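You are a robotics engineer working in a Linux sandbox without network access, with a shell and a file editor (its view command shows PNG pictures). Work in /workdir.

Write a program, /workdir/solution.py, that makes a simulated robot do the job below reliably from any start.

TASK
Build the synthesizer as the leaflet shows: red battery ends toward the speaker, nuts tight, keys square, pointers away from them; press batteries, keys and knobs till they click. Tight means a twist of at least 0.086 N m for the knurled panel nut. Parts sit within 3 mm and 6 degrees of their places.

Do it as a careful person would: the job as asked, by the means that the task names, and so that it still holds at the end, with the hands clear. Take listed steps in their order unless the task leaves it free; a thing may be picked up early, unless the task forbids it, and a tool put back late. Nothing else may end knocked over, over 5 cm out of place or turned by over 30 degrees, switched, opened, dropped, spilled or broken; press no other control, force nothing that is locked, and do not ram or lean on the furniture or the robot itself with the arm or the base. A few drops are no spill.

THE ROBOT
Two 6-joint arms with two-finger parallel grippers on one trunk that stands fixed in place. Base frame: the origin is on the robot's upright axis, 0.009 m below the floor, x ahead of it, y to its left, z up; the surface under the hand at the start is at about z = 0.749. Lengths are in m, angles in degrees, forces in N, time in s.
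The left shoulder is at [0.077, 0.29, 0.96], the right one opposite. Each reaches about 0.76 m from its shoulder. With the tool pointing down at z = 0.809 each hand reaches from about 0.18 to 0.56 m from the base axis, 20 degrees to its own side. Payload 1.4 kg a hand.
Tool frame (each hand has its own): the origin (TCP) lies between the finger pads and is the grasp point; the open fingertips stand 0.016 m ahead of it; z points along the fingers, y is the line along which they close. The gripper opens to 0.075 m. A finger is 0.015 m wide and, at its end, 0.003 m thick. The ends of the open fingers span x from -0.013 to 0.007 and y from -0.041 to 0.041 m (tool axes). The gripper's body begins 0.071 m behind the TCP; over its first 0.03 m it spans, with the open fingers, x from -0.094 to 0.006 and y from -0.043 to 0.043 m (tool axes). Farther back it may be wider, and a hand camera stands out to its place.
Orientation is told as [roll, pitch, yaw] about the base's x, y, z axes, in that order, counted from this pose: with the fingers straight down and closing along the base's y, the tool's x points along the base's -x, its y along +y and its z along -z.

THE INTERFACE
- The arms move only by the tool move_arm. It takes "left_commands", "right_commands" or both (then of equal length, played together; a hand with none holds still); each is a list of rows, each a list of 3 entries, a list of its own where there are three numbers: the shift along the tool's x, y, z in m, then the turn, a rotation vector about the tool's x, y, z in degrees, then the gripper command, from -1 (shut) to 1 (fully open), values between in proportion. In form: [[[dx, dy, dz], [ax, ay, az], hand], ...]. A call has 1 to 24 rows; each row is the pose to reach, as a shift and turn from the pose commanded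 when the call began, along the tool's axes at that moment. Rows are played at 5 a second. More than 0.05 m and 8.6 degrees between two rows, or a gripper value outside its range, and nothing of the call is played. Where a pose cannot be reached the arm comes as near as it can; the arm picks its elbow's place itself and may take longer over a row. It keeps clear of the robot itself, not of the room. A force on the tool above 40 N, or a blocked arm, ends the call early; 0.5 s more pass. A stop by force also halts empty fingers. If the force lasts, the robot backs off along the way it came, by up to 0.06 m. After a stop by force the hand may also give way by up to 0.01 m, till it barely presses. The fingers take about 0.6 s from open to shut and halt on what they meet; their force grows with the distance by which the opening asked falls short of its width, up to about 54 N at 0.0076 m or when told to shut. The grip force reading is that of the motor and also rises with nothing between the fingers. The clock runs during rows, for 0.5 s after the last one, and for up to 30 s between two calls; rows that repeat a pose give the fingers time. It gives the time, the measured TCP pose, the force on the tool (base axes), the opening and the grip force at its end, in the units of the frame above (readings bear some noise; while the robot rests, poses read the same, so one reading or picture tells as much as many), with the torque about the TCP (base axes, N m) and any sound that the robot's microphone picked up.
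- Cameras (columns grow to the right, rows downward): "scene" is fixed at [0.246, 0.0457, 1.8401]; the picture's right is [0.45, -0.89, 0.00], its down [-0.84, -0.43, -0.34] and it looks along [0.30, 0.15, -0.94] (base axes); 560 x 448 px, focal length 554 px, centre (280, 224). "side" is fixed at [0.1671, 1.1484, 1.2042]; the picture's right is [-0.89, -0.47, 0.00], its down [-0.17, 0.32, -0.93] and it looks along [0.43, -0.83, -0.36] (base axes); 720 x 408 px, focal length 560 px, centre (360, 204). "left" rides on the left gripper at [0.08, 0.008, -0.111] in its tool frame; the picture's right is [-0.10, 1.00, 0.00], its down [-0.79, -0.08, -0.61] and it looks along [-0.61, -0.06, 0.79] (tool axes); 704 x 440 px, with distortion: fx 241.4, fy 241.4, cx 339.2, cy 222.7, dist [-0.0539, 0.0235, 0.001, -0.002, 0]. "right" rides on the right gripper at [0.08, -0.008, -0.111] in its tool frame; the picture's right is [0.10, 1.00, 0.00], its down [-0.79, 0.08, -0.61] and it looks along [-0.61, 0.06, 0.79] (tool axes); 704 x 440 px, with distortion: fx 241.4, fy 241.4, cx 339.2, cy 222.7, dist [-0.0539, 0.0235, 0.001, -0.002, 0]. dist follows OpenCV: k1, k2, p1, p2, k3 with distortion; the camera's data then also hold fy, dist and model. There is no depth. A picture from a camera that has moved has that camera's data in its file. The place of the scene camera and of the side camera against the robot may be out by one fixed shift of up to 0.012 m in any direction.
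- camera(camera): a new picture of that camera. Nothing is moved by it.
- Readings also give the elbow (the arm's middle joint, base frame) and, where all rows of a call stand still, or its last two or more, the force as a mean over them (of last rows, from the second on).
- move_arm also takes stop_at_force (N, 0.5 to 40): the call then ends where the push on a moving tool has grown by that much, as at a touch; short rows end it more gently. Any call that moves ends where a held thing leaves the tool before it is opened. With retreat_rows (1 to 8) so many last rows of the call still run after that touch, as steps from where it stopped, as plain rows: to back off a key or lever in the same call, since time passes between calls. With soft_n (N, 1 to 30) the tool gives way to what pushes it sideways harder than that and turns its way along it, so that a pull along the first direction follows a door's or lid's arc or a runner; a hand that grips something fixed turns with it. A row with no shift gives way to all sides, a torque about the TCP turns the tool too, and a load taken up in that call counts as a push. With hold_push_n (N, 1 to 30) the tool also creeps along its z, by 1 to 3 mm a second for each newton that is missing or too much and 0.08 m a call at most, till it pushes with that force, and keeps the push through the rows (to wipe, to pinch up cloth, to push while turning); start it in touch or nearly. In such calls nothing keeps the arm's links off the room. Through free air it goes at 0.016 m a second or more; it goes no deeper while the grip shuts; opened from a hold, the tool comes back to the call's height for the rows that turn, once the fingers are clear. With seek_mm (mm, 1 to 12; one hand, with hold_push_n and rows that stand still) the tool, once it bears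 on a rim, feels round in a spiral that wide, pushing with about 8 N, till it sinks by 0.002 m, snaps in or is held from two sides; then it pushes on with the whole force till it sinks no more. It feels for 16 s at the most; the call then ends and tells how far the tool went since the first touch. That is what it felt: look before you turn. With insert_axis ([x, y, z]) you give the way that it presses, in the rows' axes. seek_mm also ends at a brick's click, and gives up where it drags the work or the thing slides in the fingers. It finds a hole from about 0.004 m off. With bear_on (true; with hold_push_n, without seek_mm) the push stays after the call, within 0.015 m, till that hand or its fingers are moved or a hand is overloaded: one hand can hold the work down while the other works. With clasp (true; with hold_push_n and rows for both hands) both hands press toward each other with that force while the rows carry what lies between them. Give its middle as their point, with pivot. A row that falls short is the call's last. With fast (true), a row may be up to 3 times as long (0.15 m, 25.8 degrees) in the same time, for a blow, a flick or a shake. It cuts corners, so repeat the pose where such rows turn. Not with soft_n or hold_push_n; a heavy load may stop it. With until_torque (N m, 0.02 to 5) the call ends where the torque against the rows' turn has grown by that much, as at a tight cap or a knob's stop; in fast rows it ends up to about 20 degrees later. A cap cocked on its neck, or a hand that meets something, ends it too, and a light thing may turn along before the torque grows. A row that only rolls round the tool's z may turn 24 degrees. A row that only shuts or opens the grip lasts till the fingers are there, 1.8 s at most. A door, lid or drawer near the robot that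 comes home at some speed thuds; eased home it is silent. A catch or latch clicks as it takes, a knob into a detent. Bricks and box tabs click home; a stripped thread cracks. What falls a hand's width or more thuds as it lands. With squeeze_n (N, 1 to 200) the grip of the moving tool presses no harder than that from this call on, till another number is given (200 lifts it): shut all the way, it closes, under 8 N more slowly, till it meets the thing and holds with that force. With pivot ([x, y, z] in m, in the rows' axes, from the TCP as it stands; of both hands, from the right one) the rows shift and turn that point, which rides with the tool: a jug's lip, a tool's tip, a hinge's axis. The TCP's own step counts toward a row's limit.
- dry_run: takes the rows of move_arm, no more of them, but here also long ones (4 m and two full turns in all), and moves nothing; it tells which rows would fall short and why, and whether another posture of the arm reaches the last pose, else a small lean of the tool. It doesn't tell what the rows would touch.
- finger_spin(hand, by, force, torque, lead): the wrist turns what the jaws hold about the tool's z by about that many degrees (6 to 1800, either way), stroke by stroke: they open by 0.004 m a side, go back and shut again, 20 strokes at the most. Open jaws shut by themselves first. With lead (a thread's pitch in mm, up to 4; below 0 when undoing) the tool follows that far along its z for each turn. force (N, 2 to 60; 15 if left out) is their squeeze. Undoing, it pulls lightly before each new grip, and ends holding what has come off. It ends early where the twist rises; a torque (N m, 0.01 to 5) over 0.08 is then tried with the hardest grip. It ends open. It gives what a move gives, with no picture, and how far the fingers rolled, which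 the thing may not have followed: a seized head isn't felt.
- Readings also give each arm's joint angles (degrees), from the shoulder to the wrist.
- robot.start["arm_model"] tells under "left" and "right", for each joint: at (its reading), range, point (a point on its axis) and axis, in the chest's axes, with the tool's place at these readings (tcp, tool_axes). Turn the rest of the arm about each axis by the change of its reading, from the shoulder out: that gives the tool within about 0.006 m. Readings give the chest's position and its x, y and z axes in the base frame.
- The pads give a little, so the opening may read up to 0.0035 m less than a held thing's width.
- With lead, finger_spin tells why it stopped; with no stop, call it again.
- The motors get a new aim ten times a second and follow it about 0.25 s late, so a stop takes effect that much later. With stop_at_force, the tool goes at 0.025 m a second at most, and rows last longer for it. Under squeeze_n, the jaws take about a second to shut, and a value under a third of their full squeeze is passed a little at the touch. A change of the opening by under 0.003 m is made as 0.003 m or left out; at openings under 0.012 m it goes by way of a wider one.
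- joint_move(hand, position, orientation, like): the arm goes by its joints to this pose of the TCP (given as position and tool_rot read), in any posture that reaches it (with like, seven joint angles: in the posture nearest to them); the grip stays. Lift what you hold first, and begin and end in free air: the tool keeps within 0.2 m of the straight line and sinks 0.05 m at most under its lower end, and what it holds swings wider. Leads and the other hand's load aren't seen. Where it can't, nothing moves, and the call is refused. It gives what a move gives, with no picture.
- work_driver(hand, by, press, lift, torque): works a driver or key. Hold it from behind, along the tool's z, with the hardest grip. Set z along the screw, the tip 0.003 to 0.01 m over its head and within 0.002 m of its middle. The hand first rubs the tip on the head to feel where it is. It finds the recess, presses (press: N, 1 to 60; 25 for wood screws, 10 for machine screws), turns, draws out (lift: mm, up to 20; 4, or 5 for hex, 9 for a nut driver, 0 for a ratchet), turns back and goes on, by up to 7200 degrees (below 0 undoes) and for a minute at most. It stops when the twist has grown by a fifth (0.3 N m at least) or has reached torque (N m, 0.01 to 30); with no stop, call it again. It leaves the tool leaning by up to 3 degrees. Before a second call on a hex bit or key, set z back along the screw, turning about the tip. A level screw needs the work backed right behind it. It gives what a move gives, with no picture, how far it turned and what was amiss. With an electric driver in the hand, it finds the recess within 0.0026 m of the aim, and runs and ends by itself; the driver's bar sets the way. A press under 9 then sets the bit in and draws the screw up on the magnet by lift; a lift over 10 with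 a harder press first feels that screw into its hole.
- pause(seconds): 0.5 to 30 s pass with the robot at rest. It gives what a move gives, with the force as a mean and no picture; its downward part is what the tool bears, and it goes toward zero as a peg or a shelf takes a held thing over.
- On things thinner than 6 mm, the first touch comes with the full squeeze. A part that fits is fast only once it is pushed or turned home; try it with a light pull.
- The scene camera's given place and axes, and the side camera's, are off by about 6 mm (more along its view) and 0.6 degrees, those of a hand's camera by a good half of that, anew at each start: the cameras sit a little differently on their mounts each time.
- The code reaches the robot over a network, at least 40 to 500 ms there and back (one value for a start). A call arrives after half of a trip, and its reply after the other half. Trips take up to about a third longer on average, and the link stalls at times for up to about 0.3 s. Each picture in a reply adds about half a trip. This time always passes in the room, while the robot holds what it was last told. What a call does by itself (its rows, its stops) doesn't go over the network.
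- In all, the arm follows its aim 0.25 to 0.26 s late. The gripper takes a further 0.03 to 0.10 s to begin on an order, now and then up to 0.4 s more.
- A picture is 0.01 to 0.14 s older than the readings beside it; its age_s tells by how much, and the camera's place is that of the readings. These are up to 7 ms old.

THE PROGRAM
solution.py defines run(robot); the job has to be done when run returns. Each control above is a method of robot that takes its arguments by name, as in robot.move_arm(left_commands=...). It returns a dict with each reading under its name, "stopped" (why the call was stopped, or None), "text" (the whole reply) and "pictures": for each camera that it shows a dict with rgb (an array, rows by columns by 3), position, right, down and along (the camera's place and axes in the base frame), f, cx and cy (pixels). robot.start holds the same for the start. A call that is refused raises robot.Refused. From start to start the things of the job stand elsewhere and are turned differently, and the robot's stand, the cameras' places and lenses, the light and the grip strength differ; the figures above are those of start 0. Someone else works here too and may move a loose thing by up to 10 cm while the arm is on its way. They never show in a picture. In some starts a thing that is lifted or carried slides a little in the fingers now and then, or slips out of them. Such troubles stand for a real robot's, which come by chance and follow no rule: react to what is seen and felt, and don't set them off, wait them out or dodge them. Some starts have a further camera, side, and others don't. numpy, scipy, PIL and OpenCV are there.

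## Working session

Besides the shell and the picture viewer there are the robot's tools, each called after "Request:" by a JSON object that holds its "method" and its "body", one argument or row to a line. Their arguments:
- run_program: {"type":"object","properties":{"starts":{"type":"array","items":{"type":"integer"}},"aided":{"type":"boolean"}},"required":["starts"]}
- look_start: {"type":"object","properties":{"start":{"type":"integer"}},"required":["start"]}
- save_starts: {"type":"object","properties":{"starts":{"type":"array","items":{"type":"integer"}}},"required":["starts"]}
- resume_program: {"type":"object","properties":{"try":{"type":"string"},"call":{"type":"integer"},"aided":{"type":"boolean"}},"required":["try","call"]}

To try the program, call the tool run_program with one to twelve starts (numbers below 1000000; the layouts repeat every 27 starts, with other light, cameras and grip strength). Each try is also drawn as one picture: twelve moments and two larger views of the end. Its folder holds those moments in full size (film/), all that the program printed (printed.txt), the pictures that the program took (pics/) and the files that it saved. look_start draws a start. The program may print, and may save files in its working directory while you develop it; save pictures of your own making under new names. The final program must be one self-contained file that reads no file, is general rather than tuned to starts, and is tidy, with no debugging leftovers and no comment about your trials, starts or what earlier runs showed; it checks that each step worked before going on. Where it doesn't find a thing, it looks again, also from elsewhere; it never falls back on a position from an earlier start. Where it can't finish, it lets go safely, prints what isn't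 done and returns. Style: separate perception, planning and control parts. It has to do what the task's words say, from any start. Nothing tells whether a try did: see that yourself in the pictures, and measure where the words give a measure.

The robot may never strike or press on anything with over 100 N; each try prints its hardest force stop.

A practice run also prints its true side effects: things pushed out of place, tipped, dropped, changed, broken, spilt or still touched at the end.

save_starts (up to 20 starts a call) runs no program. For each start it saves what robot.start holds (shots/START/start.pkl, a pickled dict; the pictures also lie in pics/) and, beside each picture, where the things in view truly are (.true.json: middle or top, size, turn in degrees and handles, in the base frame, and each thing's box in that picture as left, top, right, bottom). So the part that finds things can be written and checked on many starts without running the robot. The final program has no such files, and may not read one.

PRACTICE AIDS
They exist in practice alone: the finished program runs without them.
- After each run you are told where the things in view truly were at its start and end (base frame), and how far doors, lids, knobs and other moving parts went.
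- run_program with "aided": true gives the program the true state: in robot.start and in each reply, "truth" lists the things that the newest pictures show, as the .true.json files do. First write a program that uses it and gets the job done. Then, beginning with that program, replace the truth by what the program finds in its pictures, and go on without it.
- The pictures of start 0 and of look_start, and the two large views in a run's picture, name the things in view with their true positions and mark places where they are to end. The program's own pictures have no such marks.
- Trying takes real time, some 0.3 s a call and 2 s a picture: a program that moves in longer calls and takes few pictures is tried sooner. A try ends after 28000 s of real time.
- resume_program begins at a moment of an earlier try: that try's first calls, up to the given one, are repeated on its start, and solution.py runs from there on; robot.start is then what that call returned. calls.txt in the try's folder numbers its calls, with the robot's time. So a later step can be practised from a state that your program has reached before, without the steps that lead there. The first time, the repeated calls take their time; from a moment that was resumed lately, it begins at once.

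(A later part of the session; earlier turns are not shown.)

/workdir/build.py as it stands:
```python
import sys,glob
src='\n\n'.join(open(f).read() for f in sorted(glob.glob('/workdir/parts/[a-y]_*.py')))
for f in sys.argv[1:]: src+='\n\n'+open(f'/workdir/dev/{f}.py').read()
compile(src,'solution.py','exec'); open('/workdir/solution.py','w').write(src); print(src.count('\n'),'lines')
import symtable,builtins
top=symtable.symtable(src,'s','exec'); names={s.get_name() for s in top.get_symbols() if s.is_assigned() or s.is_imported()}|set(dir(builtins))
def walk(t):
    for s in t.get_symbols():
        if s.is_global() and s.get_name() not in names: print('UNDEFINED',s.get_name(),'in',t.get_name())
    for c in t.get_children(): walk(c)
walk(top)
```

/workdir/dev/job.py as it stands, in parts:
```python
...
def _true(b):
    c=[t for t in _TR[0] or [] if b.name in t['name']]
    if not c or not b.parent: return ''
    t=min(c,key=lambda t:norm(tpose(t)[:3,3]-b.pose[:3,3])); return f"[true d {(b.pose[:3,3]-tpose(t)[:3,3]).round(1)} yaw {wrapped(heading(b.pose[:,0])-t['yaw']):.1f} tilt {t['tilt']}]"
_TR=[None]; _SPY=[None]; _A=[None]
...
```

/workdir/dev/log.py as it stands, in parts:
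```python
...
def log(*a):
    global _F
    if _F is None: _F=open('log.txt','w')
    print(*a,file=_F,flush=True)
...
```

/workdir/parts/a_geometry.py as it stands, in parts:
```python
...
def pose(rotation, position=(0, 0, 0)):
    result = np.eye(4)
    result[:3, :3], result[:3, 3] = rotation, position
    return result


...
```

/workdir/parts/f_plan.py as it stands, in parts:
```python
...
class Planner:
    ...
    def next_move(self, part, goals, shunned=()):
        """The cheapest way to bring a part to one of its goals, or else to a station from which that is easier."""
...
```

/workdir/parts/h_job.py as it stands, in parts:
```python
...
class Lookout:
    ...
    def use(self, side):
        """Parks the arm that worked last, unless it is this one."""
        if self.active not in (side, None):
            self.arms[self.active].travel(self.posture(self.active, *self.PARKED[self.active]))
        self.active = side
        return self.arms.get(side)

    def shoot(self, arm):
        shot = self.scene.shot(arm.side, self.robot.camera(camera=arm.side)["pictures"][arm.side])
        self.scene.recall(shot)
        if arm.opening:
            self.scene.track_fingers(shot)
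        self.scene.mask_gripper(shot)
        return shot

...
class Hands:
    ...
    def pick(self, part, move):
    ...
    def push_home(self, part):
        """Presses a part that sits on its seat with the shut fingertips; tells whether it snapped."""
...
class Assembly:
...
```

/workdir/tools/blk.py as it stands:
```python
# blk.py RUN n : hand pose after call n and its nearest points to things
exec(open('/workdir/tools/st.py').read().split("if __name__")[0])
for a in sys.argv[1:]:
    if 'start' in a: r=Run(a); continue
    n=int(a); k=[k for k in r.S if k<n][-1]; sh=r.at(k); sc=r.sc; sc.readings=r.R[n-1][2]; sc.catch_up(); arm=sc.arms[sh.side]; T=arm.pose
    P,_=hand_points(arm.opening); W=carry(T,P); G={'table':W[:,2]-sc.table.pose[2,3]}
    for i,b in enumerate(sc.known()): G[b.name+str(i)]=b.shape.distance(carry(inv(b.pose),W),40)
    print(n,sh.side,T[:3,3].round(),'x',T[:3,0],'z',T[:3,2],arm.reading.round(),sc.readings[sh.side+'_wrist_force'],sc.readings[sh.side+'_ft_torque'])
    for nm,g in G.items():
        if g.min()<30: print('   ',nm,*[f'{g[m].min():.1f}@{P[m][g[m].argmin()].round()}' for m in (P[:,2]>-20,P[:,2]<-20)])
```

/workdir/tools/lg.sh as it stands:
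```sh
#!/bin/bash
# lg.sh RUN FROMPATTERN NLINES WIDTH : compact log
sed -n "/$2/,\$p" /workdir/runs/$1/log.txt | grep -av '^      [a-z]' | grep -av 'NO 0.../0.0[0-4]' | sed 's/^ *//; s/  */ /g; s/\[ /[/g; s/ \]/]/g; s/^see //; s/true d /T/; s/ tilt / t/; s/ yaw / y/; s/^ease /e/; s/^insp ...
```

Request:
{"method": "run_program", "body": {
  "starts": [49,31,32,34,35,37,40,41,42],
  "aided": true
}}

```text
start 49: the program ran to its end; ended at 2546 s after 1039 calls; force stops 0; side effects: none; picture: runs/023_start49/film.png
truly, at the start (base frame, m): synthesizer plinth middle [0.495, 0.123, 0.764], turned -4.0 degrees; speaker middle [0.621, 0.51, 0.745], turned 134.0 degrees; circuit board middle [0.74, 0.313, 0.761], turned -117.0 degrees; front panel middle [0.65, -0.243, 0.751], turned -105.0 degrees; battery middle [0.535, 0.284, 0.746], turned -53.0 degrees; battery middle [0.694, 0.388, 0.746], turned -151.0 degrees; knurled panel nut middle [0.442, -0.315, 0.746], turned -78.0 degrees; knurled panel nut middle [0.356, -0.111, 0.738], turned 34.0 degrees; key cap middle [0.602, -0.08, 0.738], turned 157.0 degrees; key cap middle [0.619, -0.15, 0.746], turned 113.0 degrees; key cap middle [0.572, -0.222, 0.746], turned -105.0 degrees; key cap middle [0.56, -0.27, 0.746], turned -105.0 degrees; key cap middle [0.547, -0.319, 0.746], turned -105.0 degrees; red knob middle [0.418, -0.236, 0.747], turned 13.0 degrees; yellow knob middle [0.455, -0.255, 0.747], turned -67.0 degrees; green knob middle [0.438, -0.185, 0.747], turned 71.0 degrees
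truly, at the end (base frame, m): synthesizer plinth middle [0.402, 0.103, 0.764], turned -105.0 degrees; speaker middle [0.383, 0.037, 0.759], turned -59.0 degrees; circuit board middle [0.402, 0.102, 0.785], turned -105.0 degrees; front panel middle [0.402, 0.103, 0.784], turned -105.0 degrees; battery middle [0.404, 0.11, 0.76], turned -105.0 degrees; battery middle [0.42, 0.17, 0.76], turned -105.0 degrees; knurled panel nut middle [0.371, -0.011, 0.792], turned -95.0 degrees; knurled panel nut middle [0.432, 0.217, 0.792], turned -85.0 degrees; key cap middle [0.409, 0.183, 0.794], turned 165.0 degrees; key cap middle [0.399, 0.144, 0.794], turned 74.0 degrees; key cap middle [0.388, 0.106, 0.794], turned 165.0 degrees; key cap middle [0.378, 0.067, 0.794], turned 165.0 degrees; key cap middle [0.367, 0.029, 0.794], turned -15.0 degrees; red knob middle [0.43, 0.157, 0.795], turned -105.0 degrees; yellow knob middle [0.42, 0.118, 0.795], turned -104.0 degrees; green knob middle [0.409, 0.079, 0.795], turned -106.0 degrees

start 31: the program ran to its end; ended at 2011 s after 851 calls; force stops 0; side effects: none; picture: runs/023_start31/film.png
truly, at the start (base frame, m): synthesizer plinth middle [0.391, 0.241, 0.766], turned 52.0 degrees; speaker middle [0.393, 0.465, 0.751], turned -175.0 degrees; circuit board middle [0.575, 0.527, 0.764], turned -91.0 degrees; front panel middle [0.546, -0.091, 0.753], turned -97.0 degrees; battery middle [0.394, 0.514, 0.748], turned -6.0 degrees; battery middle [0.461, 0.559, 0.748], turned 13.0 degrees; knurled panel nut middle [0.227, -0.038, 0.74], turned 165.0 degrees; knurled panel nut middle [0.292, -0.026, 0.74], turned -127.0 degrees; key cap middle [0.357, 0.08, 0.74], turned -73.0 degrees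; key cap middle [0.473, -0.031, 0.748], turned -97.0 degrees; key cap middle [0.467, -0.081, 0.748], turned -97.0 degrees; key cap middle [0.461, -0.13, 0.748], turned -97.0 degrees; key cap middle [0.454, -0.18, 0.748], turned -97.0 degrees; red knob middle [0.415, -0.184, 0.749], turned 37.0 degrees; yellow knob middle [0.397, 0.05, 0.749], turned -121.0 degrees; green knob middle [0.23, 0.056, 0.741], turned 132.0 degrees
truly, at the end (base frame, m): synthesizer plinth middle [0.325, 0.274, 0.766], turned -77.0 degrees; speaker middle [0.34, 0.207, 0.761], turned 107.0 degrees; circuit board middle [0.324, 0.274, 0.788], turned -77.0 degrees; front panel middle [0.324, 0.274, 0.787], turned -77.0 degrees; battery middle [0.323, 0.282, 0.763], turned -78.0 degrees; battery middle [0.309, 0.342, 0.762], turned -77.0 degrees; knurled panel nut middle [0.35, 0.159, 0.795], turned -128.0 degrees; knurled panel nut middle [0.299, 0.389, 0.795], turned -143.0 degrees; key cap middle [0.293, 0.349, 0.797], turned 12.0 degrees; key cap middle [0.302, 0.31, 0.797], turned 102.0 degrees; key cap middle [0.31, 0.271, 0.797], turned -77.0 degrees; key cap middle [0.319, 0.232, 0.797], turned -77.0 degrees; key cap middle [0.328, 0.193, 0.797], turned -167.0 degrees; red knob middle [0.324, 0.336, 0.797], turned -78.0 degrees; yellow knob middle [0.332, 0.297, 0.797], turned -77.0 degrees; green knob middle [0.341, 0.258, 0.797], turned -77.0 degrees

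start 32: the program ran to its end; ended at 2195 s after 894 calls; force stops 0; side effects: none; picture: runs/023_start32/film.png
truly, at the start (base frame, m): synthesizer plinth middle [0.311, 0.236, 0.777], turned 20.0 degrees; speaker middle [0.414, 0.422, 0.762], turned -48.0 degrees; circuit board middle [0.572, 0.429, 0.772], turned 61.0 degrees; front panel middle [0.542, -0.109, 0.763], turned -96.0 degrees; battery middle [0.494, 0.569, 0.759], turned 96.0 degrees; battery middle [0.321, 0.488, 0.751], turned 4.0 degrees; knurled panel nut middle [0.361, -0.11, 0.758], turned -97.0 degrees; knurled panel nut middle [0.208, 0.036, 0.75], turned 173.0 degrees; key cap middle [0.49, -0.015, 0.758], turned 158.0 degrees; key cap middle [0.467, -0.052, 0.758], turned -96.0 degrees; key cap middle [0.486, -0.096, 0.758], turned -150.0 degrees; key cap middle [0.458, -0.151, 0.758], turned -96.0 degrees; key cap middle [0.454, -0.211, 0.758], turned -20.0 degrees; red knob middle [0.361, -0.053, 0.76], turned -61.0 degrees; yellow knob middle [0.324, -0.117, 0.76], turned -35.0 degrees; green knob middle [0.392, -0.21, 0.76], turned -173.0 degrees
truly, at the end (base frame, m): synthesizer plinth middle [0.296, 0.2, 0.777], turned -90.0 degrees; speaker middle [0.296, 0.132, 0.772], turned -54.0 degrees; circuit board middle [0.295, 0.2, 0.798], turned -90.0 degrees; front panel middle [0.295, 0.201, 0.797], turned -90.0 degrees; battery middle [0.295, 0.27, 0.774], turned -90.0 degrees; battery middle [0.296, 0.208, 0.773], turned -90.0 degrees; knurled panel nut middle [0.296, 0.082, 0.805], turned -164.0 degrees; knurled panel nut middle [0.295, 0.318, 0.805], turned 60.0 degrees; key cap middle [0.281, 0.28, 0.807], turned 91.0 degrees; key cap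 middle [0.281, 0.24, 0.807], turned 90.0 degrees; key cap middle [0.281, 0.2, 0.807], turned 90.0 degrees; key cap middle [0.281, 0.16, 0.807], turned -180.0 degrees; key cap middle [0.281, 0.12, 0.807], turned 0.0 degrees; red knob middle [0.308, 0.26, 0.807], turned -90.0 degrees; yellow knob middle [0.308, 0.22, 0.807], turned -90.0 degrees; green knob middle [0.308, 0.18, 0.807], turned -87.0 degrees

start 34: the program ran to its end; ended at 2065 s after 923 calls; force stops 0; side effects: none; picture: runs/023_start34/film.png
truly, at the start (base frame, m): synthesizer plinth middle [0.468, 0.124, 0.765], turned -20.0 degrees; speaker middle [0.313, 0.461, 0.742], turned 55.0 degrees; circuit board middle [0.587, 0.407, 0.762], turned -97.0 degrees; front panel middle [0.604, -0.147, 0.751], turned -92.0 degrees; battery middle [0.441, 0.36, 0.747], turned 55.0 degrees; battery middle [0.397, 0.315, 0.747], turned 1.0 degrees; knurled panel nut middle [0.256, -0.163, 0.738], turned -21.0 degrees; knurled panel nut middle [0.466, -0.021, 0.746], turned -123.0 degrees; key cap middle [0.552, -0.028, 0.746], turned 77.0 degrees; key cap middle [0.526, -0.094, 0.746], turned -92.0 degrees; key cap middle [0.53, -0.136, 0.746], turned -175.0 degrees; key cap middle [0.522, -0.194, 0.746], turned -92.0 degrees; key cap middle [0.518, -0.289, 0.738], turned -127.0 degrees; red knob middle [0.434, -0.196, 0.748], turned 101.0 degrees; yellow knob middle [0.264, -0.075, 0.74], turned -34.0 degrees; green knob middle [0.385, -0.283, 0.74], turned 72.0 degrees
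truly, at the end (base frame, m): synthesizer plinth middle [0.296, 0.09, 0.765], turned -90.0 degrees; speaker middle [0.296, 0.022, 0.76], turned 34.0 degrees; circuit board middle [0.296, 0.091, 0.786], turned -90.0 degrees; front panel middle [0.296, 0.091, 0.785], turned -90.0 degrees; battery middle [0.296, 0.16, 0.761], turned -90.0 degrees; battery middle [0.296, 0.098, 0.761], turned -90.0 degrees; knurled panel nut middle [0.296, -0.028, 0.793], turned -99.0 degrees; knurled panel nut middle [0.296, 0.208, 0.793], turned 132.0 degrees; key cap middle [0.282, 0.171, 0.795], turned -89.0 degrees; key cap middle [0.282, 0.131, 0.795], turned -1.0 degrees; key cap middle [0.282, 0.091, 0.795], turned -90.0 degrees; key cap middle [0.282, 0.051, 0.795], turned 180.0 degrees; key cap middle [0.282, 0.011, 0.795], turned 0.0 degrees; red knob middle [0.309, 0.151, 0.795], turned -92.0 degrees; yellow knob middle [0.309, 0.111, 0.795], turned -91.0 degrees; green knob middle [0.309, 0.071, 0.795], turned -89.0 degrees

start 35: the program ran to its end; ended at 2172 s after 879 calls; force stops 0; side effects: none; picture: runs/023_start35/film.png
truly, at the start (base frame, m): synthesizer plinth middle [0.286, 0.098, 0.775], turned 17.0 degrees; speaker middle [0.36, 0.52, 0.76], turned -138.0 degrees; circuit board middle [0.58, 0.368, 0.768], turned -103.0 degrees; front panel middle [0.551, -0.152, 0.761], turned -92.0 degrees; battery middle [0.318, 0.42, 0.749], turned 87.0 degrees; battery middle [0.279, 0.425, 0.749], turned 80.0 degrees; knurled panel nut middle [0.353, -0.26, 0.756], turned -72.0 degrees; knurled panel nut middle [0.233, -0.014, 0.748], turned 27.0 degrees; key cap middle [0.453, -0.004, 0.748], turned -172.0 degrees; key cap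 middle [0.473, -0.099, 0.756], turned -92.0 degrees; key cap middle [0.471, -0.149, 0.756], turned -92.0 degrees; key cap middle [0.502, -0.051, 0.756], turned -157.0 degrees; key cap middle [0.483, -0.184, 0.756], turned 133.0 degrees; red knob middle [0.361, -0.193, 0.758], turned 26.0 degrees; yellow knob middle [0.306, -0.139, 0.75], turned 77.0 degrees; green knob middle [0.399, -0.126, 0.758], turned -110.0 degrees
truly, at the end (base frame, m): synthesizer plinth middle [0.28, 0.154, 0.775], turned -88.0 degrees; speaker middle [0.283, 0.086, 0.77], turned -137.0 degrees; circuit board middle [0.28, 0.155, 0.796], turned -88.0 degrees; front panel middle [0.28, 0.155, 0.795], turned -89.0 degrees; battery middle [0.28, 0.162, 0.771], turned -89.0 degrees; battery middle [0.278, 0.224, 0.771], turned -89.0 degrees; knurled panel nut middle [0.284, 0.037, 0.803], turned -95.0 degrees; knurled panel nut middle [0.277, 0.272, 0.803], turned 90.0 degrees; key cap middle [0.264, 0.234, 0.805], turned -178.0 degrees; key cap middle [0.266, 0.154, 0.805], turned 1.0 degrees; key cap middle [0.267, 0.114, 0.805], turned -179.0 degrees; key cap middle [0.265, 0.194, 0.805], turned -88.0 degrees; key cap middle [0.268, 0.074, 0.805], turned -179.0 degrees; red knob middle [0.291, 0.215, 0.805], turned -89.0 degrees; yellow knob middle [0.293, 0.175, 0.805], turned -89.0 degrees; green knob middle [0.294, 0.135, 0.805], turned -90.0 degrees

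start 37: the program ran to its end; ended at 2316 s after 1054 calls; force stops 0; side effects: none; picture: runs/023_start37/film.png
truly, at the start (base frame, m): synthesizer plinth middle [0.419, 0.316, 0.779], turned 7.0 degrees; speaker middle [0.458, 0.486, 0.764], turned -86.0 degrees; circuit board middle [0.568, 0.563, 0.776], turned -69.0 degrees; front panel middle [0.589, -0.067, 0.765], turned -91.0 degrees; battery middle [0.392, 0.57, 0.761], turned -28.0 degrees; battery middle [0.361, 0.628, 0.761], turned 28.0 degrees; knurled panel nut middle [0.376, -0.186, 0.76], turned -19.0 degrees; knurled panel nut middle [0.419, -0.187, 0.76], turned -175.0 degrees; key cap middle [0.512, 0.035, 0.76], turned -91.0 degrees; key cap middle [0.51, -0.015, 0.76], turned -91.0 degrees; key cap middle [0.509, -0.065, 0.76], turned -91.0 degrees; key cap middle [0.508, -0.115, 0.76], turned -91.0 degrees; key cap middle [0.507, -0.165, 0.76], turned -91.0 degrees; red knob middle [0.366, -0.134, 0.762], turned 100.0 degrees; yellow knob middle [0.328, 0.02, 0.754], turned 10.0 degrees; green knob middle [0.224, -0.021, 0.754], turned -149.0 degrees
truly, at the end (base frame, m): synthesizer plinth middle [0.296, 0.24, 0.779], turned -91.0 degrees; speaker middle [0.294, 0.172, 0.774], turned 161.0 degrees; circuit board middle [0.296, 0.241, 0.8], turned -91.0 degrees; front panel middle [0.295, 0.241, 0.799], turned -91.0 degrees; battery middle [0.296, 0.248, 0.776], turned -90.0 degrees; battery middle [0.297, 0.31, 0.775], turned -91.0 degrees; knurled panel nut middle [0.293, 0.122, 0.807], turned -160.0 degrees; knurled panel nut middle [0.298, 0.358, 0.807], turned -168.0 degrees; key cap middle [0.283, 0.321, 0.809], turned 179.0 degrees; key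 cap middle [0.282, 0.281, 0.809], turned -1.0 degrees; key cap middle [0.282, 0.241, 0.809], turned -1.0 degrees; key cap middle [0.281, 0.201, 0.809], turned -4.0 degrees; key cap middle [0.28, 0.161, 0.809], turned -91.0 degrees; red knob middle [0.31, 0.3, 0.809], turned -90.0 degrees; yellow knob middle [0.309, 0.26, 0.809], turned -93.0 degrees; green knob middle [0.308, 0.22, 0.809], turned -91.0 degrees

start 40: the program ran to its end; ended at 2411 s after 1119 calls; force stops 0; side effects: none; picture: runs/023_start40/film.png
truly, at the start (base frame, m): synthesizer plinth middle [0.46, 0.232, 0.77], turned 176.0 degrees; speaker middle [0.387, 0.418, 0.751], turned 141.0 degrees; circuit board middle [0.546, 0.56, 0.767], turned 100.0 degrees; front panel middle [0.638, -0.005, 0.757], turned -85.0 degrees; battery middle [0.32, 0.485, 0.744], turned 157.0 degrees; battery middle [0.376, 0.576, 0.752], turned -116.0 degrees; knurled panel nut middle [0.41, -0.162, 0.744], turned 36.0 degrees; knurled panel nut middle [0.399, -0.09, 0.744], turned 180.0 degrees; key cap middle [0.55, 0.088, 0.752], turned -85.0 degrees; key cap middle [0.554, 0.038, 0.752], turned -85.0 degrees; key cap middle [0.559, -0.012, 0.752], turned -85.0 degrees; key cap middle [0.563, -0.062, 0.752], turned -85.0 degrees; key cap middle [0.584, -0.094, 0.752], turned 20.0 degrees; red knob middle [0.465, -0.006, 0.753], turned 6.0 degrees; yellow knob middle [0.368, 0.06, 0.745], turned -86.0 degrees; green knob middle [0.345, -0.005, 0.745], turned 176.0 degrees
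truly, at the end (base frame, m): synthesizer plinth middle [0.313, 0.233, 0.77], turned -90.0 degrees; speaker middle [0.313, 0.166, 0.765], turned 109.0 degrees; circuit board middle [0.313, 0.234, 0.791], turned -90.0 degrees; front panel middle [0.313, 0.234, 0.79], turned -90.0 degrees; battery middle [0.313, 0.303, 0.766], turned -90.0 degrees; battery middle [0.313, 0.241, 0.766], turned -91.0 degrees; knurled panel nut middle [0.312, 0.115, 0.798], turned -67.0 degrees; knurled panel nut middle [0.314, 0.351, 0.798], turned -35.0 degrees; key cap middle [0.299, 0.314, 0.8], turned 90.0 degrees; key cap middle [0.299, 0.274, 0.8], turned 179.0 degrees; key cap middle [0.299, 0.234, 0.8], turned 0.0 degrees; key cap middle [0.299, 0.194, 0.8], turned 0.0 degrees; key cap middle [0.298, 0.154, 0.8], turned 91.0 degrees; red knob middle [0.326, 0.294, 0.801], turned -94.0 degrees; yellow knob middle [0.326, 0.254, 0.801], turned -88.0 degrees; green knob middle [0.326, 0.214, 0.801], turned -90.0 degrees

start 41: the program ran to its end; ended at 2248 s after 930 calls; force stops 0; side effects: none; picture: runs/023_start41/film.png
truly, at the start (base frame, m): synthesizer plinth middle [0.36, 0.285, 0.777], turned 178.0 degrees; speaker middle [0.323, 0.684, 0.758], turned -72.0 degrees; circuit board middle [0.468, 0.601, 0.774], turned 80.0 degrees; front panel middle [0.576, -0.029, 0.764], turned -84.0 degrees; battery middle [0.297, 0.468, 0.759], turned 72.0 degrees; battery middle [0.352, 0.343, 0.751], turned -175.0 degrees; knurled panel nut middle [0.339, 0.058, 0.759], turned 142.0 degrees; knurled panel nut middle [0.284, 0.052, 0.751], turned 147.0 degrees; key cap middle [0.449, 0.103, 0.751], turned 126.0 degrees; key cap middle [0.505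, 0.085, 0.759], turned 56.0 degrees; key cap middle [0.497, -0.038, 0.759], turned -84.0 degrees; key cap middle [0.502, -0.088, 0.759], turned -84.0 degrees; key cap middle [0.534, -0.142, 0.759], turned -175.0 degrees; red knob middle [0.303, -0.112, 0.752], turned 77.0 degrees; yellow knob middle [0.308, -0.025, 0.752], turned -12.0 degrees; green knob middle [0.418, -0.175, 0.76], turned 155.0 degrees
truly, at the end (base frame, m): synthesizer plinth middle [0.361, 0.213, 0.777], turned -134.0 degrees; speaker middle [0.314, 0.165, 0.772], turned -93.0 degrees; circuit board middle [0.361, 0.213, 0.798], turned -134.0 degrees; front panel middle [0.361, 0.214, 0.797], turned -134.0 degrees; battery middle [0.41, 0.263, 0.774], turned -134.0 degrees; battery middle [0.367, 0.219, 0.773], turned -134.0 degrees; knurled panel nut middle [0.444, 0.298, 0.805], turned 150.0 degrees; knurled panel nut middle [0.279, 0.129, 0.805], turned 104.0 degrees; key cap middle [0.407, 0.28, 0.809], turned -133.0 degrees; key cap middle [0.379, 0.251, 0.807], turned -134.0 degrees; key cap middle [0.351, 0.223, 0.807], turned 46.0 degrees; key cap middle [0.323, 0.194, 0.807], turned -44.0 degrees; key cap middle [0.295, 0.165, 0.809], turned -137.0 degrees; red knob middle [0.412, 0.247, 0.808], turned -134.0 degrees; yellow knob middle [0.384, 0.218, 0.808], turned -136.0 degrees; green knob middle [0.356, 0.19, 0.808], turned -135.0 degrees

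start 42: the program ran to its end; ended at 1908 s after 863 calls; force stops 0; side effects: none; picture: runs/023_start42/film.png
truly, at the start (base frame, m): synthesizer plinth middle [0.336, 0.211, 0.768], turned 156.0 degrees; speaker middle [0.403, 0.404, 0.753], turned -21.0 degrees; circuit board middle [0.566, 0.529, 0.765], turned 88.0 degrees; front panel middle [0.569, -0.122, 0.755], turned -92.0 degrees; battery middle [0.336, 0.378, 0.742], turned 68.0 degrees; battery middle [0.491, 0.537, 0.75], turned -63.0 degrees; knurled panel nut middle [0.416, -0.099, 0.75], turned -119.0 degrees; knurled panel nut middle [0.4, -0.046, 0.75], turned -171.0 degrees; key cap middle [0.492, -0.019, 0.75], turned -92.0 degrees; key cap middle [0.49, -0.069, 0.75], turned -92.0 degrees; key cap middle [0.489, -0.119, 0.75], turned -92.0 degrees; key cap middle [0.506, -0.169, 0.75], turned -107.0 degrees; key cap middle [0.485, -0.219, 0.75], turned -92.0 degrees; red knob middle [0.403, -0.001, 0.751], turned -172.0 degrees; yellow knob middle [0.267, -0.152, 0.743], turned 148.0 degrees; green knob middle [0.321, 0.011, 0.744], turned 93.0 degrees
truly, at the end (base frame, m): synthesizer plinth middle [0.286, 0.19, 0.768], turned -90.0 degrees; speaker middle [0.286, 0.122, 0.763], turned -38.0 degrees; circuit board middle [0.286, 0.189, 0.789], turned -90.0 degrees; front panel middle [0.285, 0.19, 0.788], turned -90.0 degrees; battery middle [0.286, 0.198, 0.765], turned -91.0 degrees; battery middle [0.286, 0.26, 0.765], turned -90.0 degrees; knurled panel nut middle [0.285, 0.072, 0.796], turned -116.0 degrees; knurled panel nut middle [0.286, 0.308, 0.796], turned -33.0 degrees; key cap middle [0.272, 0.269, 0.798], turned -91.0 degrees; key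 cap middle [0.272, 0.229, 0.798], turned -90.0 degrees; key cap middle [0.272, 0.189, 0.798], turned -91.0 degrees; key cap middle [0.272, 0.149, 0.798], turned 0.0 degrees; key cap middle [0.271, 0.109, 0.798], turned 0.0 degrees; red knob middle [0.299, 0.249, 0.799], turned -90.0 degrees; yellow knob middle [0.299, 0.209, 0.799], turned -89.0 degrees; green knob middle [0.299, 0.169, 0.799], turned -86.0 degrees
```

```bash
cd /workdir && rm -rf runs/0*/pics runs/018*; for d in runs/023*; do echo "== $d $(tail -1 $d/log.txt) $(cat $d/printed.txt | head -3)"; grep -a '^!!\|^> survey\|^> push_home' $d/log.txt | cut -c1-150 | tr '\n' ';'; echo; done
```

```text
== runs/023_start31 mem 347 cpu 104 calls 851 time 2010.5 
> survey #2 t3;
== runs/023_start32 mem 336 cpu 106 calls 894 time 2194.5 
> survey #2 t4;
== runs/023_start34 mem 309 cpu 122 calls 923 time 2065.3 
> survey #2 t3;> survey #94 t193;!! pick Setback the fingers don't get around the key #848;
== runs/023_start35 mem 325 cpu 95 calls 879 time 2171.9 
> survey #2 t4;
== runs/023_start37 mem 358 cpu 152 calls 1054 time 2316.3 
> survey #2 t4;> survey #244 t523;!! pick Setback the nut isn't where it was #434;!! pick Setback stopped in row 3 (left hand): the held thing left the tool; the commanded pose is now the measured one #689;!! lay Setback something lies under the green knob #712;> push_home key #833 t1852;> push_home key #988 t2178;
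== runs/023_start40 mem 341 cpu 164 calls 1119 time 2411.3 
> survey #2 t3;!! pick Setback the fingers don't get around the battery #86;> survey #113 t246;!! pick Setback stopped in row 3 (left hand): the held thing left the tool; the commanded pose is now the measured one #191;!! fit Setback stopped in row 1 (left hand): the held thing left the tool; the commanded pose is now the measured one #299;> push_home red knob #650 t1436;> survey #688 t1503;!! pick Setback the key isn't under the hand #800;
== runs/023_start41 mem 300 cpu 123 calls 930 time 2248.1 
> survey #2 t3;> push_home key #710 t1712;> push_home key #911 t2204;
== runs/023_start42 mem 301 cpu 102 calls 863 time 1908.4 
> survey #2 t3;!! fit Setback stopped in row 9 (left hand): the held thing left the tool; the commanded pose is now the measured one #85;> push_home green knob #598 t1323;
== runs/023_start49 mem 314 cpu 117 calls 1039 time 2545.6 
> survey #2 t4;> push_home key #894 t2200;!! pick Setback the key isn't where it was #943;
```

```bash
cd /workdir && tools/lg.sh 023_start41 'install key' 60 1100
```

```text
> install key #676 t1635; 
> inspect key #676 t1635; sight key 0 0.69@459,94,t0 0.23@271,80,t0; in table [458.7 93.6 6.1] [34.5 0.1 -0.3][T[9.7 -9.4 -0.5] y-91.5 t0]; 
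> pick key Move(0.7 left w18 t0 x0 final to [417. 273. 808.] 135) #682 t1645; #684 key 0.67/1.00; e8 [1.4 -0.4 -1.9] ; e8 [0.4 -0.6 2.] ; e8 [-0.8 0.3 -2.3] ; #688 key 0.65/1.00; grip 17.4 ; 
> fit key Move(0.7 left w18 t0 x0 final to [417. 273. 808.] 135) #692 t1671; #694 panel 0.70/0.31; #694 plinth 0.72/0.10; #698 key 0.50/0.49; see_load True [-2.5 -0. 0.7 -0.3 5.6 0.4]; #698 panel 0.77/0.25; #698 plinth 0.51/0.08; #702 key NO 0.38/0.50; see_load False [-2.5 -0. 0.7 -0.3 5.6 0.4]; #702 panel 0.79/0.23; #702 plinth 0.78/0.07; e2 [-0.7 -1. 4.] o0; press snapped False; fit False ; #710 panel 0.83/0.26; #710 plinth 0.79/0.08; #710 key 0.84/1.00; sits True [0.5 0.1 0.3 -0.7 2.2 -88.4] [T[11.7 -8.8 -1.] y-90.4 t0]; sits True [0.5 0.1 0.3 -0.7 2.2 -88.4] [T[11.7 -8.8 -1.] y-90.4 t0]; sits True [0.5 0.1 0.3 -0.7 2.2 -88.4] [T[11.7 -8.8 -1.] y-90.4 t0]; 
> push_home key #710 t1712; #712 panel 0.64/0.49; #712 board 0.83/0.13; #712 plinth 0.83/0.19; # 715 move_arm 1726.5 ['heard: snap']; e2 [1.6 -0.7 3.9] ; press snapped True; push_home True ; #718 panel 0.67/0.51; #718 board 0.82/0.14; #718 plinth 0.83/0.20; #718 key 0.81/0.93; sits True [-0.2 0.6 0. 0.4 2.7 -88.9] [T[12.1 -8.4 -1.3] y-91.0 t0]; sits True [-0.2 0.6 0. 0.4 2.7 -88.9] [T[12.1 -8.4 -1.3] y-91.0 t0]; 
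> install key #718 t1729; 
> inspect key #718 t1729; sight key 0 0.62@515,75,t0 0.13@588,81,t0; in table [515. 75. 14.4] [55.6 0. -0.3][T[9. -10. -0.1] y-0.4 t0]; 
> pick key Move(1.1 left w18 t0 x0 final to [390. 244. 808.] -135) #724 t1738; #727 key 0.58/1.00; e8 [2.8 -1.8 0.1] ; #731 key 0.61/1.00; e8 [-0.4 0.5 -2.3] ; grip 17.4 ; 
> fit key Move(1.1 left w18 t0 x0 final to [390. 244. 808.] -135) #735 t1768; #738 panel 0.77/0.43; #738 plinth 0.67/0.10; #742 key 0.67/0.48; see_load True [0.7 0. -1.4 -0. -2.2 0.3]; #742 panel 0.78/0.37; #742 plinth 0.82/0.09; e2 [0.1 -0.2 3.7] o0; # 745 move_arm 1794.7 ['heard: snap']; press snapped True; fit True ; #749 panel 0.77/0.41; #749 plinth 0.66/0.09; #749 key 0.84/1.00; sits True [0.4 0.4 -1.4 2. 2.1 0.3] [T[11.9 -7.9 -0.6] y-0.6 t0]; sits True [0.4 0.4 -1.4 2. 2.1 0.3] [T[11.9 -7.9 -0.6] y-0.6 t0]; 
> install key #749 t1798; 
> inspect key #749 t1798; sight key 0 0.78@505,-48,t0; in table [505.3 -48.2 14.4] [5.3 -0.2 -0.2][T[8.3 -10.2 0.1] y89.3 t0]; 
> pick key Move(2.8 right w18 t20 x-4 relay to [292. -12. 751.] 90) #755 t1809; #758 key 0.76/1.00; #760 key 0.47/1.00; grip 17.2 ; 
> lay key Move(2.8 right w18 t20 x-4 relay to [292. -12. 751.] 90) #763 t1831; #765 key 0.45/0.48; see_load True [-0.5 0. -1.2 -0.1 0.6 0.5]; e5 [0.5 0. 1.5] ; 
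> inspect key #768 t1844; sight key 0 0.83@291,-10,t0 0.42@150,-108,t90; in table [291.4 -10.2 6.2] [1.1 0. -0.3][T[7.4 -7.2 -0.1] y0.1 t0]; 
> pick key Move(0.3 left w18 t0 x0 final to [362. 216. 808.] 45) #774 t1855; #778 key 0.73/1.00; #780 key 0.60/1.00; grip 17.4 ; 
> fit key Move(0.3 left w18 t0 x0 final to [362. 216. 808.] 45) #783 t1878; #785 panel 0.72/0.47; #785 plinth 0.69/0.14; #788 key 0.43/0.45; see_load True [-1.5 -0. -1.7 0. -0.7 -0.1]; #788 panel 0.75/0.42; #788 plinth 0.62/0.07; e8 [-2. 0.2 -0.] ; #792 key 0.44/0.46; see_load True [-1.5 0.1 -1.7 0.1 -0.6 -0.1]; #792 panel 0.76/0.43; #792 plinth 0.74/0.07; e2 [0.3 -0.7 3.3] o0; # 795 move_arm 1907.4 ['heard: snap']; press snapped True; fit True ; #799 panel 0.75/0.46; #799 plinth 0.53/0.07; #799 key 0.86/1.00; sits True [0.4 0.3 -1.4 -2.3 0.6 -179.8] [T[11.2 -7.9 -0.6] y-0.7 t0]; sits True [0.4 0.3 -1.4 -2.3 0.6 -179.8] [T[11.2 -7.9 -0.6] y-0.7 t0]; 
> install key #799 t1911; 
> inspect key #799 t1911; sight key 0 0.82@510,-98,t1 0.21@585,73,t90; in table [509.5 -98.3 14.2] [95.2 0.4 -0.3][T[7.5 -10.3 -0.1] y179.2 t0]; 
> pick key Move(2.7 right w18 t10 x0 relay to [292. -12. 751.] 180) #806 t1925; #808 key 0.76/1.00; e8 [-0.2 -0.9 3.3] ; #812 key 0.44/1.00; grip 17.4 ; 
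> lay key Move(2.7 right w18 t10 x0 relay to [292. -12. 751.] 180) #815 t1948; #817 key 0.49/0.51; see_load True [-1.4 0.1 0.6 -0.4 3.8 1.3]; e5 [-0.7 -1.3 1.2] ; 
> inspect key #820 t1960; sight key 0 0.83@290,-12,t0 0.01@316,165,t90; in table [290.2 -11.6 6.2] [90.9 0.3 0.][T[7.2 -6.6 -0.2] y89.9 t0]; 
> pick key Move(0.3 left w18 t0 x0 final to [333. 188. 808.] 45) #826 t1973; #830 key 0.79/1.00; e8 [1.5 1.9 1.1] ; #834 key 0.58/1.00; grip 17.4 ; 
> fit key Move(0.3 left w18 t0 x0 final to [333. 188. 808.] 45) #837 t2003; #839 panel 0.67/0.53; #839 board 0.79/0.15; #839 plinth 0.86/0.26; #843 key 0.60/0.44; see_load True [-1.8 -0. -2. -0.4 -0.3 0.3]; #843 panel 0.73/0.49; #843 board 0.80/0.14; #843 plinth 0.85/0.27; #847 key 0.60/0.43; see_load True [-1.7 -0. -2. -0.4 -0.3 0.4]; #847 panel 0.72/0.48; #847 board 0.77/0.13; #847 plinth 0.86/0.27; e2 [0.8 1.2 10.8] o0; rub [1.1 -1.7 -3.4]; e2 [1.4 -1. 3.3] o0; # 852 move_arm 2045.1 ['heard: snap']; press snapped True; fit True ; #856 panel 0.70/0.53; #856 board 0.79/0.13; #856 plinth 0.86/0.27; #856 key 0.82/1.00; sits True [0.6 0.8 -2.1 0.2 4.2 -179.4] [T[10.2 -6.1 -1.4] y89.7 t0]; sits True [0.6 0.8 -2.1 0.2 4.2 -179.4] [T[10.2 -6.1 -1.4] y89.7 t0]; 
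> install key #856 t2049; 
> inspect key #856 t2049; sight key 0 0.79@542,-153,t0 0.24@608,-166,t90; in table [541.9 -153.2 14.3] [4.1 -0.3 -0.3][T[7.9 -10.2 -0.2] y179.1 t0]; 
> pick key Move(2.2 right w18 t10 x-0 final to [305. 159. 808.] 45) #863 t2063; #866 key 0.77/1.00; #868 key 0.77/1.00; e8 [0.9 0. 2.7] ; grip 17.4 ; 
> fit key Move(2.2 right w18 t10 x-0 final to [305. 159. 808.] 45) #876 t2103; #878 panel 0.66/0.53; #878 board 0.70/0.12; #878 plinth 0.81/0.24; e8 [-2. -2.1 -5.1] ; #882 key 0.72/0.50; see_load True [0.7 0.3 -0.4 0.2 -3.3 -0.2]; #882 panel 0.68/0.50; #882 board 0.81/0.11; #882 plinth 0.84/0.24; e2 [2.9 2.6 9.5] o0; rub [2.4 -4. -0.7]; rub [4.4 -4.1 -0.5]; rub [4.7 -8.4 -0.6]; e8 [-0.8 1.3 -3.7] ; #891 key 0.61/0.52; see_load True [0.2 0.3 -0.4 0.1 -1.4 -0.2]; #891 panel 0.70/0.51; #891 board 0.69/0.11; #891 plinth 0.82/0.20; e2 [0. -0. 4.] o-1.4; press snapped False; e8 [-0.4 -2.5 0.3] ; #901 key 0.69/0.54; see_load True [0.6 0.3 -0.4 0.3 -3.4 -0.4]; #901 panel 0.70/0.49; #901 board 0.74/0.11; #901 plinth 0.81/0.24; e2 [3.2 3.6 10.1] o1.4; rub [2.7 -3.9 -5.7]; e2 [0.7 -1.5 4.5] o1.4; press snapped False; fit False ; #911 panel 0.71/0.52; #911 board 0.67/0.11; #911 plinth 0.83/0.21; #911 key 0.85/1.00; sits True [0.9 0.3 0.6 0.4 -3.2 177.9] [T[9.2 -6.5 -0.7] y180.0 t0]; sits True [0.9 0.3 0.6 0.4 -3.2 177.9] [T[9.2 -6.5 -0.7] y180.0 t0]; sits True [0.9 0.3 0.6 0.4 -3.2 177.9] [T[9.2
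> push_home key #911 t2204; #914 panel 0.70/0.53; #914 board 0.84/0.11; #914 plinth 0.84/0.26; # 918 move_arm 2229.1 ['heard: snap']; e2 [0.8 -0.3 3.7] ; press snapped True; push_home True ; #921 panel 0.69/0.54; #921 board 0.80/0.11; #921 plinth 0.84/0.26; #921 key 0.81/0.92; sits True [0.9 0.6 -0.2 2. -5.4 177.9] [T[9.6 -6.2 -1.5] y-179.8 t0]; sits True [0.9 0.6 -0.2 2. -5.4 177.9] [T[9.6 -6.2 -1.5] y-179.8 t0]; 
> amiss #921 t2231; sits True [0.5 0.7 -0.2 0.5 -0.2 -0.5] [T[11.6 -9.4 0.8] y74.9 t0]; sits True [0.6 0.5 0.2 4.4 0.1 -6.6] [T[9.5 -7.1 0.8] y120.9 t0]; sits True [1.8 0.2 2.6 1.6 -2.7 -0.7] [T[11.7 -8.5 -0.2] y-1.1 t0]; sits True [0.9 0.7 1.4 0.7 0.4 -2.5] [T[11.4 -7.8 -0.2] y0.9 t0]; sits True [1.2 0.5 1.1 0.4 -1.8 -1.3] [T[11.1 -8.1 -0.2] y-0.1 t0]; sits True [1.3 0.6 1.8 3.3 -2.5 -1.5] ; sits True [0.3 1.3 -0.1 3.3 -0.1 0.1] [T[11.8 -8.3 -1.2] y-2.1 t0]; sits True [0.7 1. -1.5 6.3 -3.6 -0.9] [T[11.5 -7.6 0.8] y-1.1 t0]; sits True [1. 0.8 -0.5 2.6 1.4 -0.] [T[11.2 -7.8 0.8] y178.9 t0]; sits True [0.9 0.6 -0.8 2.9 -0.5 0.1] [T[10.9 -7.1 0.8] y-91.1 t0]; sits True [1.3 0.8 -0. 1.8 -0.2 -2.8] [T[10.5 -6.3 -1.2] y1.9 t0]; 
LEFT 0; mem 300 cpu 123 calls 930 time 2248.1; 
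```

```bash
cd /workdir && cat dev/e5.py; sed -n '712,720p' runs/023_start41/calls.txt | cut -c1-200; for s in 37 49 40 42; do tools/lg.sh 023_start$s 'push_home' 500 420 | grep -a '^> push_home'; done; python tools/blk.py 023_start41 703 704 705 706 707 713 714 715 716 2>&1 | cut -c1-300
```

```text
def main(robot):
    A=Assembly(robot); L=A.lookout; L.spread_arms(); rng=np.random.default_rng(1)
    arm=L.use('left'); j0=np.array([0,63,40,30,0,0],float); arm.travel(j0); T=arm.tool_at(j0)
    def rep(name,f,n=10):
        E=[]
        for k in range(n):
            f(k); E.append(np.r_[(arm.tool_at(arm.model.reading)-T)[:3,3],(arm.model.reading-j0)[1:4]])
        E=np.array(E); log(name,'z',E[:,2].round(1),'el',E[:,4].round(2))
    def zero(k,n=1,g=1): arm.order(robot.move_arm,left_commands=[[[0,0,0],[0,0,0],g]]*n)
    rep('zero',zero); rep('zero4',lambda k:zero(k,4)); rep('grip',lambda k:zero(k,2,[0,.5][k%2]))
    rep('pause',lambda k:arm.order(robot.pause,seconds=.5))
    rep('same',lambda k:arm.play([j0]))
    rep('tiny',lambda k:arm.play([j0+[0,0,0,0,0,.02*(k%2)]]))
    rep('roll',lambda k:arm.play([j0+[0,0,0,0,0,2*(k%2)]]))
    rep('roll+3',lambda k:arm.play([j0+[0,0,0,0,0,2*(k%2)]]*4))
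    rep('other',lambda k:arm.order(robot.move_arm,right_commands=[[[0,0,.001*(-1)**k],[0,0,0],1]]))
712 1714.5 s camera
713 1718.5 s move_arm
714 1722.1 s move_arm
715 1726.5 s move_arm
716 1727.3 s move_arm
717 1728.6 s move_arm
718 1728.7 s camera
719 1732.5 s move_arm
720 1732.6 s camera
> push_home key #833 t1852; #835 panel 0.61/0.60; #835 board 0.55/0.19; #835 plinth 0.59/0.27; e2 [0.1 -0. 4.5] ; # 840 move_arm 1867.5 ['heard: snap']; press snapped True; push_home True ; #843 panel 0.63/0.61; #843 board 0.55/0.18; #843 plinth 0.61/0.27; #843 key 0.88/1.00; sits True [-0.4 -0.6 -0.9 1.3 -0.2 0.5] [T[-6.4 -0. 2.2] y90.5 t0]; sits True [-0.4 -0.6 -0.9 1.3 -0.2 0.5] [T[-6.4 -0. 2.2] y90.5 t0]; 
> push_home key #988 t2178; #990 panel 0.60/0.50; #990 board 0.45/0.13; #990 plinth 0.50/0.24; e2 [0.3 0.4 5.3] ; # 994 move_arm 2193.4 ['heard: snap']; press snapped True; push_home True ; #997 panel 0.61/0.50; #997 board 0.45/0.13; #997 plinth 0.46/0.25; #997 key 0.81/0.99; sits True [-0.1 -0.2 -0.7 -1.8 -1.1 177.5] [T[-6.1 -0.4 2.5] y90.6 t0]; sits True [-0.1 -0.2 -0.7 -1.8 -1.1 177.5] [T[-6.1 -0.4 2.5] y90.6 t0];
> push_home key #894 t2200; #896 panel 0.62/0.58; #896 board 0.53/0.17; #896 plinth 0.64/0.27; e2 [-0.2 -0.1 4.2] ; # 899 move_arm 2212.1 ['heard: snap']; press snapped True; push_home True ; #902 panel 0.65/0.57; #902 board 0.58/0.17; #902 plinth 0.64/0.27; #902 key 0.84/0.92; sits True [0.6 0. -0.5 -0.3 -2.7 89.6] [T[-4.6 -1.5 5.1] y-89.7 t0]; sits True [0.6 0. -0.5 -0.3 -2.7 89.6] [T[-4.6 -1.5 5.1] y-89.7 t0]; 
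> push_home red knob #650 t1436; #652 panel 0.62/0.82; #652 board 0.51/0.25; #652 plinth 0.54/0.23; e2 [-0.1 0.2 3.4] ; # 658 move_arm 1452.9 ['heard: snap']; press snapped True; push_home True ; #661 panel 0.63/0.82; #661 board 0.49/0.25; #661 plinth 0.50/0.23; #661 knob 0.54/1.00; sits True [-0.4 0.6 0.7 3.4 0.1 -2.2] [T[-14.9 -3.2 6.4] y1.6 t0]; sits True [-0.4 0.6 0.7 3.4 0.1 -2.2] [T[-14.9 -3.2 6.4] y1.6 t0]; 
> push_home green knob #598 t1323; #600 panel 0.64/0.69; #600 board 0.40/0.18; #600 plinth 0.52/0.14; e2 [0.4 -0.7 1.] ; # 605 move_arm 1335.5 ['heard: snap']; press snapped True; push_home True ; #608 panel 0.62/0.70; #608 board 0.38/0.18; #608 plinth 0.55/0.15; #608 knob 0.63/1.00; sits True [1. -0.3 1. -1.8 -3.1 4.5] [T[-0.3 6.7 4.3] y0.6 t0]; sits True [1. -0.3 1. -1.8 -3.1 4.5] [T[-0.3 6.7 4.3] y0.6 t0]; 
703 left [416. 269. 821.] x [-0.7  -0.71 -0.09] z [ 0.07  0.06 -1.  ] [ -1.  30. 104.  45.  -6. -47.] [-1.6, -0.7, 2.1] [-0.07, 0.0, -0.01]
    plinth2 25.7@[-17. -12.   0.] 35.7@[-36. -10. -21.]
    battery4 26.0@[  6. -11.  14.] 40.0@[  5.  10. -21.]
    circuit board6 5.8@[-5. -9. 14.] 30.5@[  5. -20. -21.]
    front panel7 6.4@[ 6. 11. 14.] 40.0@[  5.  10. -21.]
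    nut9 16.7@[-17. -12.   0.] 31.5@[-15. -19. -21.]
    red knob10 8.9@[  5. -14.   0.] 25.7@[  5. -10. -21.]
    key17 -0.4@[ 6.  9. 14.] 26.1@[  5.  20. -21.]
704 left [416. 269. 819.] x [-0.7  -0.71 -0.1 ] z [ 0.08  0.06 -1.  ] [ -1.  30. 104.  45.  -6. -47.] [-1.4, -0.4, 8.5] [-0.01, 0.01, -0.01]
    plinth2 24.7@[-17. -12.   0.] 34.2@[-36. -10. -21.]
    battery4 24.4@[  6. -11.  14.] 40.0@[  5.  10. -21.]
    circuit board6 5.2@[-5. -9. 14.] 28.8@[  5. -20. -21.]
    front panel7 4.7@[ 6. 11. 14.] 40.0@[  5.  10. -21.]
    nut9 15.7@[-23.  -9.  -6.] 30.0@[-15. -19. -21.]
    red knob10 9.3@[  5. -14.   0.] 24.0@[  5. -10. -21.]
    key17 -0.4@[ 6.  9. 14.] 26.1@[  5.  20. -21.]
705 left [416. 270. 819.] x [-0.7  -0.71 -0.1 ] z [ 0.08  0.06 -1.  ] [ -1.  30. 104.  45.  -6. -47.] [-1.0, 1.5, 15.7] [0.04, -0.08, 0.06]
    plinth2 24.3@[-17. -12.   0.] 33.9@[-36. -10. -21.]
    battery4 24.3@[  6. -11.  14.] 40.0@[  5.  10. -21.]
    circuit board6 4.7@[-5. -9. 14.] 28.6@[  5. -20. -21.]
    front panel7 4.6@[ 6. 11. 14.] 39.8@[  5.  20. -21.]
    nut9 15.4@[-23.  -9.  -6.] 29.7@[-15. -19. -21.]
    red knob10 9.3@[  5. -15.  -6.] 23.8@[  5. -10. -21.]
    key17 -0.4@[ 6.  9. 14.] 26.1@[  5.  20. -21.]
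706 left [416. 269. 819.] x [-0.7  -0.71 -0.1 ] z [ 0.07  0.06 -1.  ] [ -1.  30. 104.  45.  -6. -47.] [-0.5, 0.7, 22.9] [0.04, -0.06, 0.01]
    plinth2 24.5@[-17. -12.   0.] 33.4@[-36. -10. -21.]
    battery4 23.8@[  6. -11.  14.] 40.0@[  5.  10. -21.]
    circuit board6 5.2@[-5. -9. 14.] 28.2@[  5. -20. -21.]
    front panel7 4.1@[ 6. 11. 14.] 39.4@[  5.  10. -21.]
    nut9 15.0@[-23.  -9.  -6.] 29.3@[-15. -19. -21.]
    red knob10 8.8@[  5. -15.  -6.] 23.4@[  5. -10. -21.]
    key17 -0.4@[ 6.  9. 14.] 26.1@[  5.  20. -21.]
707 left [416. 270. 822.] x [-0.7  -0.71 -0.09] z [ 0.07  0.06 -1.  ] [ -1.  30. 103.  46.  -6. -47.] [-0.7, 0.1, -0.7] [-0.02, -0.04, 0.04]
    plinth2 26.1@[-17. -12.   0.] 36.5@[-36. -10. -21.]
    battery4 26.9@[  6. -11.  14.] 40.0@[  5.  10. -21.]
    circuit board6 5.6@[-5. -9. 14.] 31.4@[  5. -20. -21.]
    front panel7 7.3@[ 6. 11. 14.] 40.0@[  5.  10. -21.]
    nut9 16.3@[-17. -12.   0.] 32.4@[-15. -19. -21.]
    red knob10 9.5@[  5. -14.   0.] 26.6@[  5. -10. -21.]
    key17 -0.4@[ 6.  9. 14.] 26.1@[  5.  20. -21.]
713 left [418. 272. 838.] x [-1. -0.  0.] z [-0. -0. -1.] [-4. 35. 92. 56. -2. -4.] [-3.1, 0.8, 0.6] [0.01, -0.03, 0.01]
    circuit board6 12.9@[-5.  2. 14.] 40.0@[  5.   1. -21.]
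    front panel7 23.7@[-5. -2. 14.] 40.0@[  5.   1. -21.]
    nut9 20.9@[-13.   3.   5.] 40.0@[  5.   1. -21.]
    red knob10 21.9@[-7. -2. 12.] 40.0@[  5.   1. -21.]
    key17 8.6@[-5.  2. 14.] 40.0@[  5.   1. -21.]
714 left [418. 270. 838.] x [-1.  0.  0.] z [-0. -0. -1.] [-4. 35. 91. 57. -2. -4.] [-1.2, 1.1, -0.6] [-0.03, 0.01, 0.01]
    circuit board6 13.2@[-5.  2. 14.] 40.0@[  5.   1. -21.]
    front panel7 24.0@[-5. -2. 14.] 40.0@[  5.   1. -21.]
    nut9 21.3@[-13.   3.   5.] 40.0@[  5.   1. -21.]
    red knob10 20.5@[-7. -2. 12.] 40.0@[  5.   1. -21.]
    key17 9.0@[-5.  2. 14.] 40.0@[  5.   1. -21.]
715 left [420. 270. 831.] x [-1.    0.   -0.01] z [ 0.01 -0.   -1.  ] [-4. 36. 92. 54. -2. -4.] [-0.8, 0.6, 2.1] [0.0, 0.02, 0.0]
    plinth2 29.0@[-9.  3.  9.] 40.0@[  5.   1. -21.]
    circuit board6 5.8@[ 0.  2. 14.] 40.0@[  5.   1. -21.]
    front panel7 16.6@[ 6.  3. 14.] 40.0@[  5.   1. -21.]
    nut9 19.0@[-17.   4.   0.] 39.7@[  5.  11. -21.]
    red knob10 19.3@[-6. -5.  0.] 36.0@[  5.   1. -21.]
    key17 1.6@[-5.  2. 14.] 36.2@[-36.   8. -21.]
716 left [420. 270. 831.] x [-1.    0.   -0.01] z [ 0.01 -0.   -1.  ] [-4. 36. 92. 54. -2. -4.] [0.3, 0.0, 1.0] [0.01, 0.0, 0.01]
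    plinth2 29.3@[-9.  3.  9.] 40.0@[  5.   1. -21.]
    circuit board6 6.1@[ 0.  2. 14.] 40.0@[  5.   1. -21.]
    front panel7 16.9@[ 6.  3. 14.] 40.0@[  5.   1. -21.]
    nut9 19.3@[-17.   4.   0.] 40.0@[  5.   1. -21.]
    red knob10 19.1@[-6. -5.  0.] 36.3@[  5.   1. -21.]
    key17 1.9@[-5.  2. 14.] 36.5@[-36.   8. -21.]
```

```bash
cd /workdir && cat > dev/e6.py <<'EOF'
_last=[None]
def _inst6(self,part,seat,*a,_f=Assembly.install):
    if _SPY[0].n>=716:
        p=_last[0]; arm=self.lookout.use('left'); log('EXP',_true(p))
        def z():
            self.lookout.shoot(arm); log('Z',[(t['name'],t['centre']) for t in _TR[0] if 'key' in t['name'] or 'plinth' in t['name']])
        z()
        log('PUSH',self.hands.push_home(p)); z()
        mv=self.planner.next_move(p,p.pose[None]); self.hands.pick(p,mv); z()
        raise KeyError('END')
    _last[0]=part; _f(self,part,seat,*a)
Assembly.install=_inst6
EOF
python build.py log job e6; echo "023_start41 718" > resume.txt
```

```text
2248 lines
```

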